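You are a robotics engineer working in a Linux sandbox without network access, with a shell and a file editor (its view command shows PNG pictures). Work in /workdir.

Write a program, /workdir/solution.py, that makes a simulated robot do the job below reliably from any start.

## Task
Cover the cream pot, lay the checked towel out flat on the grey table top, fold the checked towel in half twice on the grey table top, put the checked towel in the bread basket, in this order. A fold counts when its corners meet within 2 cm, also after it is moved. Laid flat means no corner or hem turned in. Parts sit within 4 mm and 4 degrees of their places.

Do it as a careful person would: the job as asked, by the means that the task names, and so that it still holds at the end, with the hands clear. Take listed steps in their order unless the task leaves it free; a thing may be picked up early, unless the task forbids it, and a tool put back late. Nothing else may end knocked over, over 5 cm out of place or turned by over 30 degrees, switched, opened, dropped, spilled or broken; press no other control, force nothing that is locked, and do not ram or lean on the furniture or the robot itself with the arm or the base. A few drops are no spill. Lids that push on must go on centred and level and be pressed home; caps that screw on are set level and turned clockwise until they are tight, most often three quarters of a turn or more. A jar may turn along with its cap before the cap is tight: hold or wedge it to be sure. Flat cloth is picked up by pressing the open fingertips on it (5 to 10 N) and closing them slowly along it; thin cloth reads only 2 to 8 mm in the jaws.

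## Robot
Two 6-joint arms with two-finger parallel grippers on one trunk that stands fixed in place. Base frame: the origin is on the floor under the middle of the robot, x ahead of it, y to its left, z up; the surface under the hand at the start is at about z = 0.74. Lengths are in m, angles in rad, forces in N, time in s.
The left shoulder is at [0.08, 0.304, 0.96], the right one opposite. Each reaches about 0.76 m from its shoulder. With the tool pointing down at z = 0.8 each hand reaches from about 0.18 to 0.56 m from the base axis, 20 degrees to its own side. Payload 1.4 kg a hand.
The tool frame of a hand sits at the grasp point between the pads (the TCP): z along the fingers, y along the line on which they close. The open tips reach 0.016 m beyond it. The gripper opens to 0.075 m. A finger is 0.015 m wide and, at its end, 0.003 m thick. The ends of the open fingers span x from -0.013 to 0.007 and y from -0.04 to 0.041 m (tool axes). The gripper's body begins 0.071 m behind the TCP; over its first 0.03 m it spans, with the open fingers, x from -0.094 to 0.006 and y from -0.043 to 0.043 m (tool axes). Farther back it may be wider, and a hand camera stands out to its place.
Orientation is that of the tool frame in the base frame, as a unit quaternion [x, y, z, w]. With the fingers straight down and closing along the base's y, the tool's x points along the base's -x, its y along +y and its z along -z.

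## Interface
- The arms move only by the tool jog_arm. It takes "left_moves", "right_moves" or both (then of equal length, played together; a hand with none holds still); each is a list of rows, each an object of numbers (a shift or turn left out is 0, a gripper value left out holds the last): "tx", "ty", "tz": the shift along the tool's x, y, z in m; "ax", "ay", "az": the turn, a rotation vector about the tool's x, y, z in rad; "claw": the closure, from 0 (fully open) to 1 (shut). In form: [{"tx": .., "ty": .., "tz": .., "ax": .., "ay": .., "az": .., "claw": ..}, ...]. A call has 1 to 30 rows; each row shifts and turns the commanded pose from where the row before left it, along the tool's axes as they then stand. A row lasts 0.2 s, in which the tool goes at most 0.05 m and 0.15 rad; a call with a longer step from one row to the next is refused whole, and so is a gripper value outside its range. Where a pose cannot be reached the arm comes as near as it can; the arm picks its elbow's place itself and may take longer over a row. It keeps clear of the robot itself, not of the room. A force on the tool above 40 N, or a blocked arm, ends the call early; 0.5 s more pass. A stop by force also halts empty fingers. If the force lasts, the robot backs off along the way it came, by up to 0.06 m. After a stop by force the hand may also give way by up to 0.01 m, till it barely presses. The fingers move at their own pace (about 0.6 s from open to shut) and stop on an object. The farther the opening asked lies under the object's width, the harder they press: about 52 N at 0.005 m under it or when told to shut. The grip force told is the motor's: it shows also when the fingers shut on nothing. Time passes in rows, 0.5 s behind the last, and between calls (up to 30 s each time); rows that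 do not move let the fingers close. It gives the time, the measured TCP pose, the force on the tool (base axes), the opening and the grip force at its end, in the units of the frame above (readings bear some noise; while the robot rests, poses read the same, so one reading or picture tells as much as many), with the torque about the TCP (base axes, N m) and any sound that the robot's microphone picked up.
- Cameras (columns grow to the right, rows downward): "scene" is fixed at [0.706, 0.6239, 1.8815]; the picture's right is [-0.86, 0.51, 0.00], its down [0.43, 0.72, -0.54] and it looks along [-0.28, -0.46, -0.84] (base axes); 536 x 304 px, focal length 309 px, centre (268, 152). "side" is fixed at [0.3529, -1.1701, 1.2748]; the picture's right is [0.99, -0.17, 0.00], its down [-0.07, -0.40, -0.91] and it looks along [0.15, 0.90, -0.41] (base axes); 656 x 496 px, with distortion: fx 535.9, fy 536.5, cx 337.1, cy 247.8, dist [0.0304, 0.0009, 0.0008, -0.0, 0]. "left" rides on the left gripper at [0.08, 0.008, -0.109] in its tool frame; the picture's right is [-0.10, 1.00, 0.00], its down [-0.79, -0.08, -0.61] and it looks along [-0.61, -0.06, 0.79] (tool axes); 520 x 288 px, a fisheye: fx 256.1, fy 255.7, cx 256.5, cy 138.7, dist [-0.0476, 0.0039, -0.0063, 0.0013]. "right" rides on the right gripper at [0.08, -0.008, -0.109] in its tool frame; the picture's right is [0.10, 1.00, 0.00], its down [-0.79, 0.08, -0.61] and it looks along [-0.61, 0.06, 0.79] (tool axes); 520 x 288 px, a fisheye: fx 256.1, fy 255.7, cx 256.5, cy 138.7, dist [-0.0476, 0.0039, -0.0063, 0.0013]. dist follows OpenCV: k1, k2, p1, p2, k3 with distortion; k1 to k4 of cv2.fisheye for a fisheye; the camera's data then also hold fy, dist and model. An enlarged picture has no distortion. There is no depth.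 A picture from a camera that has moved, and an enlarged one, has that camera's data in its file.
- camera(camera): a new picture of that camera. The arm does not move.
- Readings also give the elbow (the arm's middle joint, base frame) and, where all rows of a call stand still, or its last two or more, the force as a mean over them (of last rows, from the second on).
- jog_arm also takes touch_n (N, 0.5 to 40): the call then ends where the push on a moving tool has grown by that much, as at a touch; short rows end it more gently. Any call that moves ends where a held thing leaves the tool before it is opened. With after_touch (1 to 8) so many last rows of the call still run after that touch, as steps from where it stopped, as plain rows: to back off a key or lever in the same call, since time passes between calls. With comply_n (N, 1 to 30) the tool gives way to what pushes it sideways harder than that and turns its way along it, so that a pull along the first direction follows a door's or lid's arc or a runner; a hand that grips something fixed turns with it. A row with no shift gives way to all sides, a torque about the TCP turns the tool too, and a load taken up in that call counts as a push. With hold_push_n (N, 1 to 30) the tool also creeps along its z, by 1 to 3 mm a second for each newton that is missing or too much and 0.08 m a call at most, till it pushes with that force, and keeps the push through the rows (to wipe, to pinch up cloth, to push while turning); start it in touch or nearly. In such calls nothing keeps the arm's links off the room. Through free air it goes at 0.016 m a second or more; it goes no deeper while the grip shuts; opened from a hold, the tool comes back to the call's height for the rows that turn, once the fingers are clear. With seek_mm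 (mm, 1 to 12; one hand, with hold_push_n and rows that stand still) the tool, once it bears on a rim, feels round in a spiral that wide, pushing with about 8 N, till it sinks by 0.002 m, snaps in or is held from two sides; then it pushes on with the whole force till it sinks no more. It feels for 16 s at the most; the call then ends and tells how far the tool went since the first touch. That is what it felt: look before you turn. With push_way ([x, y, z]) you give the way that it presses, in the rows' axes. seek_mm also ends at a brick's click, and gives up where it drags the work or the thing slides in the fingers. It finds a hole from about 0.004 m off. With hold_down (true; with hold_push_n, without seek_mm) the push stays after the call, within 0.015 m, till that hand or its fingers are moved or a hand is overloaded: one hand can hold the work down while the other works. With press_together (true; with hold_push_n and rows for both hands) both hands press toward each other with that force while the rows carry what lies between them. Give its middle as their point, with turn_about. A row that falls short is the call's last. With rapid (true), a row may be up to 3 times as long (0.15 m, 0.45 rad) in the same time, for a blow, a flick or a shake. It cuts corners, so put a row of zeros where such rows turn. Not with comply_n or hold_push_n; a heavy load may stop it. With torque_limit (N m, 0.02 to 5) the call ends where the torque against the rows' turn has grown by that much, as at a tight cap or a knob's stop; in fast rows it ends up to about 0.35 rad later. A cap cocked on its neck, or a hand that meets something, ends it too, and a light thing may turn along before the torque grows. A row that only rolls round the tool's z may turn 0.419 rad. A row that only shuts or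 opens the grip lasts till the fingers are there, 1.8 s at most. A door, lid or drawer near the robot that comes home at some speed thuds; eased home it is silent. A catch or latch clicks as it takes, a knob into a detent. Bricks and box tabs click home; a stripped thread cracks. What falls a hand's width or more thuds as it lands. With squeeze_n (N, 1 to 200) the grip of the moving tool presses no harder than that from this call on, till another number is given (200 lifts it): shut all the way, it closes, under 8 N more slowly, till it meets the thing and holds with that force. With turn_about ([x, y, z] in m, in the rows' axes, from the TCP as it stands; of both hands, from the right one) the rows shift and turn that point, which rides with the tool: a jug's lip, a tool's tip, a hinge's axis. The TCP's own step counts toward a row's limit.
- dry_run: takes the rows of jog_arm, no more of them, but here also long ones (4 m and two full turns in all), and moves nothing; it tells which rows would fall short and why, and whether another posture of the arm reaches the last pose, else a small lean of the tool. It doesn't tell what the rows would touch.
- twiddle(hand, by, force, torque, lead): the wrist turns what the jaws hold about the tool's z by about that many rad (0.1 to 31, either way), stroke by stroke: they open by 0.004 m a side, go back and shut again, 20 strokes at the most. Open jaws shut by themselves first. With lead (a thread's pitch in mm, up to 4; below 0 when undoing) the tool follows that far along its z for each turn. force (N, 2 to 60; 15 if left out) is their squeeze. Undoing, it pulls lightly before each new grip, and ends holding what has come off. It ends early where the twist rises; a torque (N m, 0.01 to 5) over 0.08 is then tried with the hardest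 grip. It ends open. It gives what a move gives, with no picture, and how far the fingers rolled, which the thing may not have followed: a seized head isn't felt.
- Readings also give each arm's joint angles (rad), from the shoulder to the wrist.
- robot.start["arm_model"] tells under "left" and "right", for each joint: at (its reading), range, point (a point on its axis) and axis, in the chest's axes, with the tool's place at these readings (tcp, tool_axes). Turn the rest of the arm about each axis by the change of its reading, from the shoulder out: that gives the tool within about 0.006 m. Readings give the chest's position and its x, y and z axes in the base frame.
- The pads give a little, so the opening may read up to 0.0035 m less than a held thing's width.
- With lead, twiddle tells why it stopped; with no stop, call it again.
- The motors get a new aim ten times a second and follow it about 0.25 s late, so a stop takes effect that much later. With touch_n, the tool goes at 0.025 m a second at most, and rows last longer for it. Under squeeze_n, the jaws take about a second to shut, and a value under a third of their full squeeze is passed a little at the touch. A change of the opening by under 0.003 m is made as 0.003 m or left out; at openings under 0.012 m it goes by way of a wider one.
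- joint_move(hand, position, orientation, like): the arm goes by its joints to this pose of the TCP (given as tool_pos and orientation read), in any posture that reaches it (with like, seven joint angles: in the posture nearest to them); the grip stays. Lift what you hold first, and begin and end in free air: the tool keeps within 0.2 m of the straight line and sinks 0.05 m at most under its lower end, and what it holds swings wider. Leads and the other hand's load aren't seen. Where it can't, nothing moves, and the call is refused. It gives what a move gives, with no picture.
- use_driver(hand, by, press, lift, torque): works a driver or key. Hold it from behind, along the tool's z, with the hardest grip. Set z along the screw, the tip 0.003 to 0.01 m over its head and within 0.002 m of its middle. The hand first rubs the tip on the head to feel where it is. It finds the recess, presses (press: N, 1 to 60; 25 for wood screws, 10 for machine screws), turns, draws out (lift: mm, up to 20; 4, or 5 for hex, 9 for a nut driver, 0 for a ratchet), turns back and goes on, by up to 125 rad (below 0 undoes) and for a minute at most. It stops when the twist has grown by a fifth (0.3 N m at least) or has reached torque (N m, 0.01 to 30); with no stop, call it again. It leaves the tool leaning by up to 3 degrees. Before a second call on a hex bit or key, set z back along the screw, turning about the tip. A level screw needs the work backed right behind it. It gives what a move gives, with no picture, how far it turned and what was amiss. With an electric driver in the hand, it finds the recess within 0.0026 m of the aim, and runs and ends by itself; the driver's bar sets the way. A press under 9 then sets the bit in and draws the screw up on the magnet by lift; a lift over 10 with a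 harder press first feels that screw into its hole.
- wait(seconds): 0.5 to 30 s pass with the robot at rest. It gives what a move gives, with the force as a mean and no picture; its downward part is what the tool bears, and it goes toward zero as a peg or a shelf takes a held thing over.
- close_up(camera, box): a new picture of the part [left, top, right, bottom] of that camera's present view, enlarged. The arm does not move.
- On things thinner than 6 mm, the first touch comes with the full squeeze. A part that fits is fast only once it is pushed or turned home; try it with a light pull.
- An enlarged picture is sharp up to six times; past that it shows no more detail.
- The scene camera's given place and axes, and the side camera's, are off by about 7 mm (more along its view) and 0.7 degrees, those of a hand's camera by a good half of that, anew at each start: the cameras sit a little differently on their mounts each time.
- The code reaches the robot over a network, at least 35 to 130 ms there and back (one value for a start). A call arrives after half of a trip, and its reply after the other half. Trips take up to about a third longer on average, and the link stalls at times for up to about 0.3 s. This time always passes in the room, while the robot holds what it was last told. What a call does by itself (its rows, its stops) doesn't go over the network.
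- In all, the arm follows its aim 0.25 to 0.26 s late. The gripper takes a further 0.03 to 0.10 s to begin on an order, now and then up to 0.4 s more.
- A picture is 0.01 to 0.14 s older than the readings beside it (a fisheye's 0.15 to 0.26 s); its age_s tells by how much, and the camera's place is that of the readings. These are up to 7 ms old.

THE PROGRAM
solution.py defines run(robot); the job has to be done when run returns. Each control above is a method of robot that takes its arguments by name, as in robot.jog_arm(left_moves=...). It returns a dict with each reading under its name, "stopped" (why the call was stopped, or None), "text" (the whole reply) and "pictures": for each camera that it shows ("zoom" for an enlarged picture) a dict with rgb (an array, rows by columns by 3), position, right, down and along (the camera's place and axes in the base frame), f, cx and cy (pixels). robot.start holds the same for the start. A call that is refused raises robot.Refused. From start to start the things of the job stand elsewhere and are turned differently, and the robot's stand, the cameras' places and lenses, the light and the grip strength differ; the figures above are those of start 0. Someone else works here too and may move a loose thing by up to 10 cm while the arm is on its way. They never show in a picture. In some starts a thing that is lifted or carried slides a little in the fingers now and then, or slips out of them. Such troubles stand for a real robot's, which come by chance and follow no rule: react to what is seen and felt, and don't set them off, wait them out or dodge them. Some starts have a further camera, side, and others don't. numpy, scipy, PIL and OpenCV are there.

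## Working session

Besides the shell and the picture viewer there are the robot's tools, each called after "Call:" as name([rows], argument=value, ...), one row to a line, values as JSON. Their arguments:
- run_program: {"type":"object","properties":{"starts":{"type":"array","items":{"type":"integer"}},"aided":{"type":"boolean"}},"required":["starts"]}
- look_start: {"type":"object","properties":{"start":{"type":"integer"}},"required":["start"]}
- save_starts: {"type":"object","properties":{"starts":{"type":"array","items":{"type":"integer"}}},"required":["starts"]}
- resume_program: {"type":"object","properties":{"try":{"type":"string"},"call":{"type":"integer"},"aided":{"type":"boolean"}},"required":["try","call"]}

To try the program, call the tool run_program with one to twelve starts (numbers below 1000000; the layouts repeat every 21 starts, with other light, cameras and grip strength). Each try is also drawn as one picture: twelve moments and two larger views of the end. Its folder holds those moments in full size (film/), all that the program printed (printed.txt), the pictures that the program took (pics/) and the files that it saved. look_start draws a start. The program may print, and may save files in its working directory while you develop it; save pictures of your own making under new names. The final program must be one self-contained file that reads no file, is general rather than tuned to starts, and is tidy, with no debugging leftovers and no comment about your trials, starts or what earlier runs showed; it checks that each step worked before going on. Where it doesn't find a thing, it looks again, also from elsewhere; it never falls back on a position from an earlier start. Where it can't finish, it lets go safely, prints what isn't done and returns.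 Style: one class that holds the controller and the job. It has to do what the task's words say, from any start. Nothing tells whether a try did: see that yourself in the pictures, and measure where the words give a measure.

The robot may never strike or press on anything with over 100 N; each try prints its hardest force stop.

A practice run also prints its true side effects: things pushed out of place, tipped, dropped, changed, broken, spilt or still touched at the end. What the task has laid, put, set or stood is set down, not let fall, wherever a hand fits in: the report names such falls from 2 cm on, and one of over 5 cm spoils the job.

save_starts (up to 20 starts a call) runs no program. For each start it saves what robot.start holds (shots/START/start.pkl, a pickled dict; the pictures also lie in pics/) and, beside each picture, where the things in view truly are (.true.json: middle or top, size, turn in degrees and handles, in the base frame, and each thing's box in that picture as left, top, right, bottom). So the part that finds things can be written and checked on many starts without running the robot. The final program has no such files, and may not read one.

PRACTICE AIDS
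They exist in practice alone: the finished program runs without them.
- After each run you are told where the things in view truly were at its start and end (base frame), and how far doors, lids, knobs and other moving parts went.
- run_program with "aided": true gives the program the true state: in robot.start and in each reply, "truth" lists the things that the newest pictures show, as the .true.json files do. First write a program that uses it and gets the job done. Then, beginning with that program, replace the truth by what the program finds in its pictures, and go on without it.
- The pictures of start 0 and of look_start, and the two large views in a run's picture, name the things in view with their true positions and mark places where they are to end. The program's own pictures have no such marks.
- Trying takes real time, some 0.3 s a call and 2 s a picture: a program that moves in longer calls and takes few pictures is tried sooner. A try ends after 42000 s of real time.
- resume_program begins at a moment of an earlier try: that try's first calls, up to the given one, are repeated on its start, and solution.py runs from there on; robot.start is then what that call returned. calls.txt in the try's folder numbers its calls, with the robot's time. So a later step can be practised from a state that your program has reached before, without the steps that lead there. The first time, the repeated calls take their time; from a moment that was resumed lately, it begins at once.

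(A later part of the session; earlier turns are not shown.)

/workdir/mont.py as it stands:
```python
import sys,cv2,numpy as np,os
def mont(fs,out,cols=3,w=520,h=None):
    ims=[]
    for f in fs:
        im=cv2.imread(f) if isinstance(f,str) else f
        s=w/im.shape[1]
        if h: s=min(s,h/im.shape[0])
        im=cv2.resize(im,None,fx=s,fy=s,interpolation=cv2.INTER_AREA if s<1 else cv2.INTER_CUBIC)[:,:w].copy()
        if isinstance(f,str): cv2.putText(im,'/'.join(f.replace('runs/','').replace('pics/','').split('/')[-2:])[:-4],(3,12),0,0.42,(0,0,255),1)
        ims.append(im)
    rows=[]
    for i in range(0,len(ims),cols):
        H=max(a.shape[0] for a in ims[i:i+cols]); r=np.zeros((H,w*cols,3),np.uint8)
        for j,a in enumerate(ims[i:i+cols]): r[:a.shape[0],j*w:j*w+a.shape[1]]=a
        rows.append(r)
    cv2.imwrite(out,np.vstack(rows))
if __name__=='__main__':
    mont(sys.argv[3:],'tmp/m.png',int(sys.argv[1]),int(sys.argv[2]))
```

Call:
run_program(starts=[0,1,6,7,8,9,12,13], aided=true)

```text
start 0: the program ran to its end; ended at 107 s after 73 calls; force stops 0; side effects: none; picture: runs/007_start0/film.png
truly, at the start (base frame, m): sour cream lid middle [0.564, 0.436, 0.765], turned 175.0 degrees; checked towel middle [0.34, 0.402, 0.764], its own corners [[0.261, 0.333, 0.741], [0.258, 0.469, 0.741], [0.307, 0.421, 0.779], [0.361, 0.315, 0.741]], 23% lying open; grey table top top [0.485, -0.025, 0.74], turned -90.0 degrees; basket top [0.345, -0.363, 0.745], turned -99.0 degrees; sour cream pot middle [0.535, 0.28, 0.775], turned -90.0 degrees; serving board middle [0.535, 0.33, 0.744], turned -90.0 degrees; bread basket middle [0.345, -0.363, 0.762], turned -99.0 degrees
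truly, at the end (base frame, m): sour cream lid middle [0.564, 0.436, 0.765], turned 175.0 degrees; checked towel middle [0.278, 0.141, 0.746], its own corners [[0.469, -0.049, 0.741], [0.373, 0.273, 0.745], [0.199, 0.36, 0.741], [0.237, -0.09, 0.764]], 60% lying open; grey table top top [0.485, -0.025, 0.74], turned -90.0 degrees; basket top [0.345, -0.363, 0.745], turned -99.0 degrees; sour cream pot middle [0.535, 0.28, 0.775], turned -90.0 degrees; serving board middle [0.535, 0.33, 0.744], turned -90.0 degrees; bread basket middle [0.345, -0.363, 0.762], turned -99.0 degrees

start 1: the program ran to its end; ended at 71 s after 54 calls; force stops 0; side effects: br towel is still touched; picture: runs/007_start1/film.png
truly, at the start (base frame, m): sour cream lid middle [0.595, 0.196, 0.767], turned -108.0 degrees; checked towel middle [0.429, 0.197, 0.764], its own corners [[0.343, 0.136, 0.75], [0.361, 0.273, 0.742], [0.41, 0.223, 0.783], [0.452, 0.095, 0.771]], 20% lying open; grey table top top [0.585, -0.225, 0.74], turned -90.0 degrees; basket top [0.451, -0.518, 0.745], turned -104.0 degrees; sour cream pot middle [0.634, 0.08, 0.775], turned -90.0 degrees; serving board middle [0.635, 0.13, 0.744], turned -90.0 degrees
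truly, at the end (base frame, m): sour cream lid middle [0.595, 0.196, 0.767], turned -108.0 degrees; checked towel middle [0.564, 0.179, 0.849], its own corners [[0.513, 0.149, 0.75], [0.562, 0.248, 0.933], [0.608, 0.271, 0.775], [0.538, -0.015, 0.742]], 19% lying open; grey table top top [0.585, -0.225, 0.74], turned -90.0 degrees; basket top [0.451, -0.518, 0.745], turned -104.0 degrees; sour cream pot middle [0.634, 0.08, 0.775], turned -90.0 degrees; serving board middle [0.635, 0.13, 0.744], turned -90.0 degrees; steamer leaflet middle [0.864, 0.01, 0.883], turned -90.0 degrees
xperiment(R)
         ~~~~~~~~~~^^^
  File "solution.py", line 442, in experiment
    if not pinch(J,{'right':corner_place(J,'right',C[far],b)},var): return
                            ~~~~~~~~~~~~^^^^^^^^^^^^^^^^^^^^
  File "solution.py", line 414, in corner_place
    J.robot.say('place',h,best[1],'u',bearing(u))
                          ~~~~^^^
TypeError: 'NoneType' object is not subscriptable

start 6: the program ran to its end; ended at 55 s after 42 calls; force stops 0; side effects: br towel is still touched; picture: runs/007_start6/film.png
truly, at the start (base frame, m): sour cream lid middle [0.656, 0.304, 0.767], turned -143.0 degrees; checked towel middle [0.411, 0.262, 0.763], its own corners [[0.313, 0.238, 0.741], [0.366, 0.377, 0.742], [0.41, 0.296, 0.783], [0.383, 0.166, 0.757]], 21% lying open; grey table top top [0.585, -0.125, 0.74], turned -90.0 degrees; basket top [0.441, -0.395, 0.745], turned -68.0 degrees; sour cream pot middle [0.635, 0.18, 0.775], turned -90.0 degrees; serving board middle [0.635, 0.23, 0.744], turned -90.0 degrees; bread basket middle [0.441, -0.395, 0.762], turned -68.0 degrees
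truly, at the end (base frame, m): sour cream lid middle [0.656, 0.304, 0.767], turned -143.0 degrees; checked towel middle [0.448, 0.131, 0.865], its own corners [[0.407, 0.099, 1.081], [0.418, 0.073, 0.741], [0.387, 0.155, 0.747], [0.513, 0.138, 0.855]], 12% lying open; grey table top top [0.585, -0.125, 0.74], turned -90.0 degrees; basket top [0.441, -0.395, 0.745], turned -68.0 degrees; sour cream pot middle [0.635, 0.18, 0.775], turned -90.0 degrees; serving board middle [0.635, 0.23, 0.744], turned -90.0 degrees
truly, parts that move: pink bun box left inner wall turns from 90 (shut) to 0 (open) degrees: 0 at the start, 0 to 0 on the way, 0 at the end

start 7: the program ran to its end; ended at 57 s after 42 calls; force stops 0; side effects: none; picture: runs/007_start7/film.png
truly, at the start (base frame, m): sour cream lid middle [0.681, 0.192, 0.767], turned -133.0 degrees; checked towel middle [0.442, 0.176, 0.763], its own corners [[0.347, 0.139, 0.741], [0.395, 0.268, 0.741], [0.433, 0.195, 0.793], [0.418, 0.067, 0.768]], 21% lying open; grey table top top [0.585, -0.225, 0.74], turned -90.0 degrees; basket top [0.45, -0.525, 0.745], turned -87.0 degrees; sour cream pot middle [0.635, 0.08, 0.775], turned -90.0 degrees
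truly, at the end (base frame, m): sour cream lid middle [0.681, 0.192, 0.767], turned -133.0 degrees; checked towel middle [0.417, 0.202, 0.763], its own corners [[0.378, 0.09, 0.748], [0.402, 0.143, 0.741], [0.551, 0.151, 0.752], [0.429, 0.124, 0.763]], 18% lying open; grey table top top [0.585, -0.225, 0.74], turned -90.0 degrees; basket top [0.45, -0.525, 0.745], turned -87.0 degrees; serving board middle [0.635, 0.13, 0.744], turned -90.0 degrees; sour cream pot middle [0.635, 0.08, 0.775], turned -90.0 degrees; steamer leaflet middle [0.864, 0.01, 0.883], turned -90.0 degrees; bread basket middle [0.45, -0.525, 0.762], turned -87.0 degrees

start 8: the program ran to its end; ended at 41 s after 29 calls; force stops 0; side effects: br towel is still touched; picture: runs/007_start8/film.png
truly, at the start (base frame, m): sour cream lid middle [0.641, 0.042, 0.765], turned 24.0 degrees; checked towel middle [0.365, 0.053, 0.764], its own corners [[0.256, 0.026, 0.741], [0.322, 0.152, 0.741], [0.36, 0.067, 0.792], [0.345, -0.033, 0.759]], 21% lying open; grey table top top [0.535, -0.375, 0.74], turned -90.0 degrees; basket top [0.395, -0.688, 0.745], turned -96.0 degrees; sour cream pot middle [0.585, -0.07, 0.775], turned -90.0 degrees; serving board middle [0.585, -0.02, 0.744], turned -90.0 degrees
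truly, at the end (base frame, m): sour cream lid middle [0.641, 0.042, 0.765], turned 24.0 degrees; checked towel middle [0.351, 0.144, 0.774], its own corners [[0.287, 0.021, 0.741], [0.31, 0.119, 0.741], [0.357, 0.165, 0.82], [0.353, 0.079, 0.741]], 20% lying open; grey table top top [0.535, -0.375, 0.74], turned -90.0 degrees; basket top [0.395, -0.688, 0.745], turned -96.0 degrees; serving board middle [0.585, -0.02, 0.744], turned -90.0 degrees; sour cream pot middle [0.585, -0.07, 0.775], turned -90.0 degrees

start 9: the program ran to its end; ended at 33 s after 23 calls; force stops 0; side effects: br towel is still touched; picture: runs/007_start9/film.png
truly, at the start (base frame, m): sour cream lid middle [0.695, 0.303, 0.764], turned 160.0 degrees; checked towel middle [0.399, 0.267, 0.763], its own corners [[0.3, 0.239, 0.741], [0.358, 0.357, 0.741], [0.392, 0.288, 0.792], [0.379, 0.155, 0.764]], 21% lying open; grey table top top [0.585, -0.125, 0.74], turned -90.0 degrees; basket top [0.41, -0.423, 0.745], turned -93.0 degrees; sour cream pot middle [0.635, 0.18, 0.775], turned -90.0 degrees; serving board middle [0.635, 0.23, 0.744], turned -90.0 degrees
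truly, at the end (base frame, m): sour cream lid middle [0.695, 0.303, 0.764], turned 160.0 degrees; checked towel middle [0.411, 0.273, 0.779], its own corners [[0.334, 0.215, 0.752], [0.409, 0.233, 0.741], [0.505, 0.237, 0.747], [0.397, 0.238, 0.786]], 15% lying open; grey table top top [0.585, -0.125, 0.74], turned -90.0 degrees; basket top [0.41, -0.423, 0.745], turned -93.0 degrees; serving board middle [0.635, 0.23, 0.744], turned -90.0 degrees; sour cream pot middle [0.635, 0.18, 0.775], turned -90.0 degrees; bread basket middle [0.41, -0.423, 0.762], turned -93.0 degrees
xperiment
    if not pinch(J,{'right':corner_place(J,'right',C[k],np.array(th['checked towel']['centre']))},var): return
                            ~~~~~~~~~~~~^^^^^^^^^^^^^^^^^^^^^^^^^^^^^^^^^^^^^^^^^^^^^^^^^^^^^^^^
  File "solution.py", line 414, in corner_place
    J.robot.say('place',h,best[1],'u',bearing(u))
                          ~~~~^^^
TypeError: 'NoneType' object is not subscriptable

start 12: the program ran to its end; ended at 86 s after 61 calls; force stops 0; side effects: br towel is still touched; picture: runs/007_start12/film.png
truly, at the start (base frame, m): sour cream lid middle [0.605, 0.341, 0.767], turned -136.0 degrees; checked towel middle [0.402, 0.345, 0.763], its own corners [[0.329, 0.272, 0.741], [0.31, 0.407, 0.745], [0.363, 0.37, 0.787], [0.438, 0.247, 0.776]], 21% lying open; grey table top top [0.535, -0.075, 0.74], turned -90.0 degrees; basket top [0.373, -0.435, 0.745], turned -82.0 degrees; sour cream pot middle [0.585, 0.23, 0.775], turned -90.0 degrees; serving board middle [0.585, 0.28, 0.744], turned -90.0 degrees
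truly, at the end (base frame, m): sour cream lid middle [0.605, 0.341, 0.767], turned -136.0 degrees; checked towel middle [0.335, 0.064, 0.748], its own corners [[0.242, -0.216, 0.743], [0.459, 0.178, 0.741], [0.234, 0.31, 0.791], [0.483, -0.049, 0.78]], 55% lying open; grey table top top [0.535, -0.075, 0.74], turned -90.0 degrees; basket top [0.373, -0.435, 0.745], turned -82.0 degrees; sour cream pot middle [0.585, 0.23, 0.775], turned -90.0 degrees; serving board middle [0.585, 0.28, 0.744], turned -90.0 degrees; steamer leaflet middle [0.814, 0.16, 0.883], turned -90.0 degrees; bread basket middle [0.373, -0.435, 0.762], turned -82.0 degrees; bun box leaflet middle [0.814, -0.31, 0.883], turned -90.0 degrees

start 13: the program ran to its end; ended at 45 s after 30 calls; force stops 0; side effects: br towel is still touched; picture: runs/007_start13/film.png
truly, at the start (base frame, m): sour cream lid middle [0.579, 0.261, 0.767], turned -54.0 degrees; checked towel middle [0.373, 0.228, 0.761], its own corners [[0.3, 0.151, 0.741], [0.269, 0.294, 0.749], [0.339, 0.243, 0.779], [0.424, 0.129, 0.771]], 23% lying open; grey table top top [0.535, -0.175, 0.74], turned -90.0 degrees; basket top [0.391, -0.447, 0.745], turned -96.0 degrees; sour cream pot middle [0.585, 0.13, 0.775], turned -90.0 degrees; serving board middle [0.585, 0.18, 0.744], turned -90.0 degrees
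truly, at the end (base frame, m): sour cream lid middle [0.579, 0.261, 0.767], turned -54.0 degrees; checked towel middle [0.358, 0.156, 0.762], its own corners [[0.409, 0.012, 0.741], [0.242, 0.109, 0.741], [0.388, 0.082, 0.741], [0.481, 0.015, 0.742]], 25% lying open; grey table top top [0.535, -0.175, 0.74], turned -90.0 degrees; basket top [0.391, -0.447, 0.745], turned -96.0 degrees; sour cream pot middle [0.585, 0.13, 0.775], turned -90.0 degrees; serving board middle [0.585, 0.18, 0.744], turned -90.0 degrees; steamer leaflet middle [0.814, 0.06, 0.883], turned -90.0 degrees
```

```bash
cd /workdir
for s in 0 12; do echo == $s; sed 's/array//g' runs/007_start$s/out.txt | cut -c1-230; done; for s in 1 6 7 8 13; do echo == $s;  grep -E 'pinch|!!|hang' runs/007_start$s/out.txt | sed 's/array//g' | cut -c1-230; done; python3 mont.py 6 320 $(ls runs/007_start0/pics/*zoom.png) $(ls runs/007_start12/pics/*zoom.png)
```

```text
== 0
[21 26s 164r] hang1 towel [[0.357, -0.051, 0.862], [0.306, 0.01, 0.945], [0.364, -0.035, 0.984], [0.402, -0.061, 0.927]] 0.1 1.191
[23 30s 211r]  towel [[0.293, 0.088, 0.741], [0.278, 0.289, 0.741], [0.319, 0.231, 0.741], [0.382, 0.144, 0.744]] 0.28 0.842
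[23 30s 211r] place right [0.296 0.11  1.395 0.   ] u 1.4345891112152218
[28 43s 356r] pinch var 1 7.5s [(([0.297, 0.113, 0.756]), [1.8, 2.2, 2.0])] [(([0.302, 0.113, 0.755]), [0.1, -0.8, 8.8], 0.0038, 10.4)]
[30 45s 373r] lifted [(([0.29 , 0.101, 0.778]), 0.0035, 10.3)]
[30 45s 373r]  towel [[0.29, 0.101, 0.785], [0.278, 0.289, 0.741], [0.32, 0.23, 0.741], [0.381, 0.143, 0.744]] 0.26 0.841
[33 50s 424r] !! right hand out of reach, approached as far as the arm can: row 9 (row 9: joint 4 at its end (1 is at the shoulder); short by 0.013 m and 0.035 rad)
[33 50s 424r] hang2 towel [[0.313, 0.126, 1.052], [0.333, 0.202, 0.741], [0.376, 0.191, 0.741], [0.299, 0.102, 0.821]] 0.17 1.052
[36 55s 465r]  towel [[0.308, -0.112, 1.061], [0.399, 0.035, 0.748], [0.344, 0.21, 0.741], [0.318, -0.164, 0.776]] 0.24 1.061
[36 55s 465r] place left [ 0.342  0.188 -1.7    0.   ] u -1.6597913986635722
[41 68s 612r] pinch var 1 7.4s [(([0.344, 0.188, 0.752]), [-1.1, -0.3, 4.0])] [(([0.344, 0.189, 0.751]), [-2.4, 1.1, 8.7], 0.0024, 6.5)]
[43 70s 629r] lifted [(([0.338, 0.192, 0.799]), 0.0024, 6.7)]
[43 70s 629r]  towel [[0.308, -0.113, 1.06], [0.399, 0.033, 0.748], [0.339, 0.253, 0.773], [0.3, -0.151, 0.775]] 0.21 1.06
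[44 72s 659r] diag towel [[0.429, -0.107, 1.046], [0.426, 0.255, 0.826], [0.38, 0.37, 0.98], [0.442, 0.008, 0.764]] 0.2 1.046
[44 72s 659r] [([-2.2, -1.6, -1.8], 0.0024), ([-4.4, -1.7, -3.0], 0.0035)]
[47 76s 698r] !! left hand out of reach, approached as far as the arm can: row 14 (row 14: the arm would meet the robot's body; short by 0.011 m and 0.017 rad) right hand out of reach, approached as far as the arm can: row 14 (row
[48 76s 700r]  towel [[0.198, -0.103, 0.804], [0.351, 0.244, 0.75], [0.177, 0.388, 0.741], [0.461, 0.035, 0.744]] 0.51 0.804
[54 79s 728r]  towel [[0.181, -0.124, 0.756], [0.351, 0.244, 0.75], [0.177, 0.388, 0.741], [0.461, 0.036, 0.744]] 0.54 0.788
[54 79s 728r] place right [0.439 0.04  2.815 0.   ] u 2.9549245541268943
[59 93s 880r] pinch var 1 7.4s [(([0.438, 0.044, 0.755]), [-1.5, -1.4, 4.1])] [(([0.443, 0.047, 0.754]), [-3.2, -2.2, 7.9], 0.0024, 28.0)]
[61 94s 897r] lifted [(([0.429, 0.034, 0.776]), 0.0024, 28.1)]
[61 94s 897r]  towel [[0.213, -0.133, 0.75], [0.351, 0.245, 0.75], [0.196, 0.386, 0.744], [0.448, 0.033, 0.775]] 0.51 0.79
[62 99s 948r] edge towel [[0.482, -0.047, 0.788], [0.495, 0.277, 0.882], [0.431, 0.343, 1.028], [0.432, -0.078, 1.094]] 0.2 1.101
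[62 99s 948r] [([-2.4, -0.9, -3.3], 0.0024), ([0.3, 0.8, 0.7], 0.0024)]
[65 103s 985r] !! left hand out of reach, approached as far as the arm can: row 15 (row 15: the arm would meet the robot's body; short by 0.003 m and 0.0 rad)
[66 103s 986r]  towel [[0.469, -0.049, 0.741], [0.373, 0.273, 0.745], [0.195, 0.359, 0.741], [0.188, -0.082, 0.8]] 0.6 0.8
[69 107s 1014r]  towel [[0.469, -0.049, 0.741], [0.373, 0.273, 0.745], [0.199, 0.36, 0.741], [0.237, -0.09, 0.764]] 0.6 0.785
[73 107s 1018r] end
== 12
[21 29s 200r] hang1 towel [[0.361, -0.127, 0.958], [0.394, -0.037, 0.962], [0.373, -0.001, 1.046], [0.425, -0.109, 1.046]] 0.12 1.173
[23 33s 248r]  towel [[0.359, 0.145, 0.741], [0.355, 0.27, 0.741], [0.322, 0.308, 0.741], [0.441, 0.236, 0.741]] 0.22 0.832
[23 33s 248r] place right [0.359 0.167 1.531 0.35 ] u 1.5707963267948966
[28 43s 346r] pinch var 0 3.0s [(([0.361, 0.171, 0.759]), [-2.4, -2.7, 5.3])] [(([0.364, 0.181, 0.759]), [-2.4, -3.5, 6.5], 0.0025, 51.3)]
[30 44s 364r] lifted [(([0.353, 0.158, 0.777]), 0.0025, 51.3)]
[30 44s 364r]  towel [[0.354, 0.13, 0.759], [0.355, 0.271, 0.741], [0.322, 0.309, 0.741], [0.442, 0.236, 0.741]] 0.22 0.831
[33 48s 408r] !! right hand out of reach, approached as far as the arm can: row 3 (row 3: the arm can't take that pose from this posture; short by 0.019 m and 0.07 rad)
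[33 48s 408r] hang2 towel [[0.36, 0.143, 0.843], [0.355, 0.271, 0.741], [0.322, 0.308, 0.741], [0.451, 0.239, 0.741]] 0.23 0.864
[36 54s 472r]  towel [[0.333, -0.15, 1.031], [0.417, 0.039, 0.741], [0.377, 0.254, 0.771], [0.368, -0.188, 0.761]] 0.22 1.044
[36 54s 472r] place left [ 0.376  0.232 -1.641  0.   ] u -1.600862451843941
[41 66s 615r] pinch var 0 6.0s [(([0.379, 0.232, 0.758]), [-0.5, -0.7, 7.0])] [(([0.377, 0.234, 0.758]), [-1.8, 0.4, 8.2], 0.0023, 7.9)]
[43 68s 633r] lifted [(([0.371, 0.234, 0.801]), 0.0023, 6.6)]
[43 68s 633r]  towel [[0.332, -0.151, 1.031], [0.415, 0.034, 0.741], [0.374, 0.238, 0.816], [0.341, -0.175, 0.761]] 0.19 1.043
[44 71s 664r] diag towel [[0.45, -0.17, 1.021], [0.477, 0.193, 0.765], [0.48, 0.309, 1.042], [0.526, -0.048, 0.761]] 0.18 1.044
[44 71s 664r] [([0.5, -0.8, 0.5], 0.0022), ([-1.3, -0.2, -2.6], 0.0025)]
[48 74s 706r]  towel [[0.208, -0.182, 0.777], [0.459, 0.18, 0.741], [0.234, 0.31, 0.791], [0.508, -0.054, 0.741]] 0.55 0.791
[54 77s 734r]  towel [[0.229, -0.204, 0.746], [0.459, 0.18, 0.741], [0.234, 0.31, 0.791], [0.513, -0.05, 0.741]] 0.57 0.791
[54 77s 734r] place right [ 0.491 -0.046 -0.203  0.1  ] u 2.936780883348343
[59 85s 801r] pinch var 0 2.4s [(([ 0.493, -0.045,  0.754]), [1.0, 0.9, 3.3])] [(([ 0.497, -0.039,  0.754]), [0.2, 0.5, 6.0], 0.0014, 51.3)]
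[61 86s 817r] lifted [(([ 0.484, -0.051,  0.791]), 0.0014, 50.3)]
[61 86s 817r]  towel [[0.242, -0.216, 0.743], [0.459, 0.178, 0.741], [0.234, 0.31, 0.791], [0.483, -0.049, 0.78]] 0.55 0.793
[61 86s 817r] end
== 1
[21 26s 169r] hang1 towel [[0.439, -0.136, 0.839], [0.496, -0.15, 0.942], [0.485, -0.162, 1.016], [0.521, -0.171, 0.915]] 0.1 1.178
[28 41s 318r] pinch var 0 4.0s [(([0.494, 0.054, 0.759]), [0.4, 1.0, 1.4])] [(([0.502, 0.073, 0.758]), [-2.7, -3.4, 7.5], 0.0018, 54.4)]
[33 48s 386r] !! right hand out of reach, approached as far as the arm can: row 7 (row 7: joint 4 at its end (1 is at the shoulder); short by 0.009 m and 0.052 rad)
[33 48s 386r] hang2 towel [[0.416, 0.07, 0.741], [0.386, 0.128, 0.741], [0.43, 0.13, 0.741], [0.434, 0.049, 0.958]] 0.25 0.958
[41 61s 531r] pinch var 0 2.4s [(([0.399, 0.027, 0.761]), [-0.1, 0.0, 7.7])] [(([0.401, 0.027, 0.76 ]), [-2.7, 2.9, 7.0], 0.0018, 45.6)]
[47 67s 593r] !! left hand out of reach, approached as far as the arm can: row 1 (row 1: joint 4 at its end (1 is at the shoulder); short by 0.009 m and 0.052 rad)
    if not pinch(J,{'right':corner_place(J,'right',C[far],b)},var): return
== 6
[21 26s 171r] hang1 towel [[0.401, -0.117, 0.857], [0.451, -0.055, 0.982], [0.468, -0.084, 1.026], [0.462, -0.136, 0.923]] 0.09 1.199
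[28 38s 298r] pinch var 0 2.4s [(([0.376, 0.053, 0.761]), [1.9, 2.3, 7.1])] [(([0.373, 0.054, 0.761]), [-1.9, -0.5, 7.4], 0.0031, 23.2)]
[33 44s 358r] !! right hand out of reach, approached as far as the arm can: row 5 (row 5: joint 4 at its end (1 is at the shoulder); short by 0.01 m and 0.035 rad)
[33 44s 358r] hang2 towel [[0.408, 0.057, 0.922], [0.422, 0.228, 0.741], [0.411, 0.214, 0.76], [0.478, 0.052, 0.748]] 0.23 0.959
[35 46s 383r] !! right hand out of reach, approached as far as the arm can: row 8 (row 8: the arm can't take that pose from this posture; short by 0.006 m and 0.0 rad)
[37 48s 400r] !! left hand out of reach, approached as far as the arm can: row 5 (row 5: the arm would meet the other arm; short by 0.005 m and 0.017 rad)
[39 48s 409r] !! left hand out of reach, approached as far as the arm can: row 1 (row 1: the arm would meet the other arm; short by 0.006 m and 0.122 rad)
[40 54s 472r] pinch var 0 6.0s [(([0.365, 0.209, 0.932]), [-2.0, 1.2, -0.6])] [(([0.379, 0.2  , 0.873]), [-0.4, -0.2, 4.0], 0.0, 41.3)]
[41 55s 482r] !! left hand out of reach, approached as far as the arm can: row 1 (row 1: the arm would meet the other arm; short by 0.027 m and 0.087 rad)
== 7
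[21 27s 159r] hang1 towel [[0.405, -0.185, 0.93], [0.434, -0.103, 0.908], [0.495, -0.18, 1.041], [0.436, -0.193, 1.063]] 0.1 1.206
[24 34s 250r] !! right hand out of reach, approached as far as the arm can: row 12 (row 12: the arm would meet the other arm; short by 0.012 m and 0.017 rad)
[26 35s 260r] !! right hand out of reach, approached as far as the arm can: row 1 (row 1: the arm would meet the other arm; short by 0.008 m and 0.017 rad)
[27 36s 268r] !! right hand out of reach, approached as far as the arm can: row 1 (row 1: the arm would meet the robot's body; short by 0.0 m and 0.0 rad)
[27 36s 268r] pinch var 1 0.7s [(([0.388, 0.11 , 0.879]), [-3.7, -4.6, -1.6])] [(([0.387, 0.11 , 0.879]), [-0.9, -1.4, 0.1], 0.055, 0.0)]
[32 44s 314r] hang2 towel [[0.378, 0.09, 0.748], [0.402, 0.143, 0.741], [0.551, 0.151, 0.752], [0.429, 0.124, 0.763]] 0.18 0.815
[40 55s 346r] pinch var 1 1.8s [(([0.545, 0.128, 0.754]), [0.3, 0.2, 2.4])] [(([0.541, 0.13 , 0.753]), [-2.4, 1.3, 4.7], 0.0, 40.6)]
== 8
[21 29s 215r] hang1 towel [[0.339, -0.302, 0.966], [0.388, -0.229, 0.99], [0.358, -0.224, 1.151], [0.365, -0.294, 1.096]] 0.09 1.23
[24 36s 304r] !! right hand out of reach, approached as far as the arm can: row 10 (row 10: the arm would meet the other arm; short by 0.041 m and 0.087 rad)
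[26 36s 317r] !! right hand out of reach, approached as far as the arm can: row 1 (row 1: the arm would meet the other arm; short by 0.008 m and 0.07 rad)
[27 40s 357r] pinch var 2 3.2s [(([ 0.297, -0.004,  0.913]), [0.2, -1.6, 0.0])] [(([ 0.297, -0.004,  0.91 ]), [-1.4, -1.5, 0.4], 0.0, 45.9)]
== 13
[21 26s 159r] hang1 towel [[0.397, -0.12, 0.833], [0.291, -0.102, 0.918], [0.422, -0.078, 0.907], [0.42, -0.156, 0.841]] 0.11 1.154
[28 44s 368r] pinch var 1 7.1s [(([0.457, 0.023, 0.761]), [-0.9, -0.6, 5.7])] [(([0.462, 0.025, 0.76 ]), [-2.4, -1.4, 8.7], 0.0, 1.2)]
```

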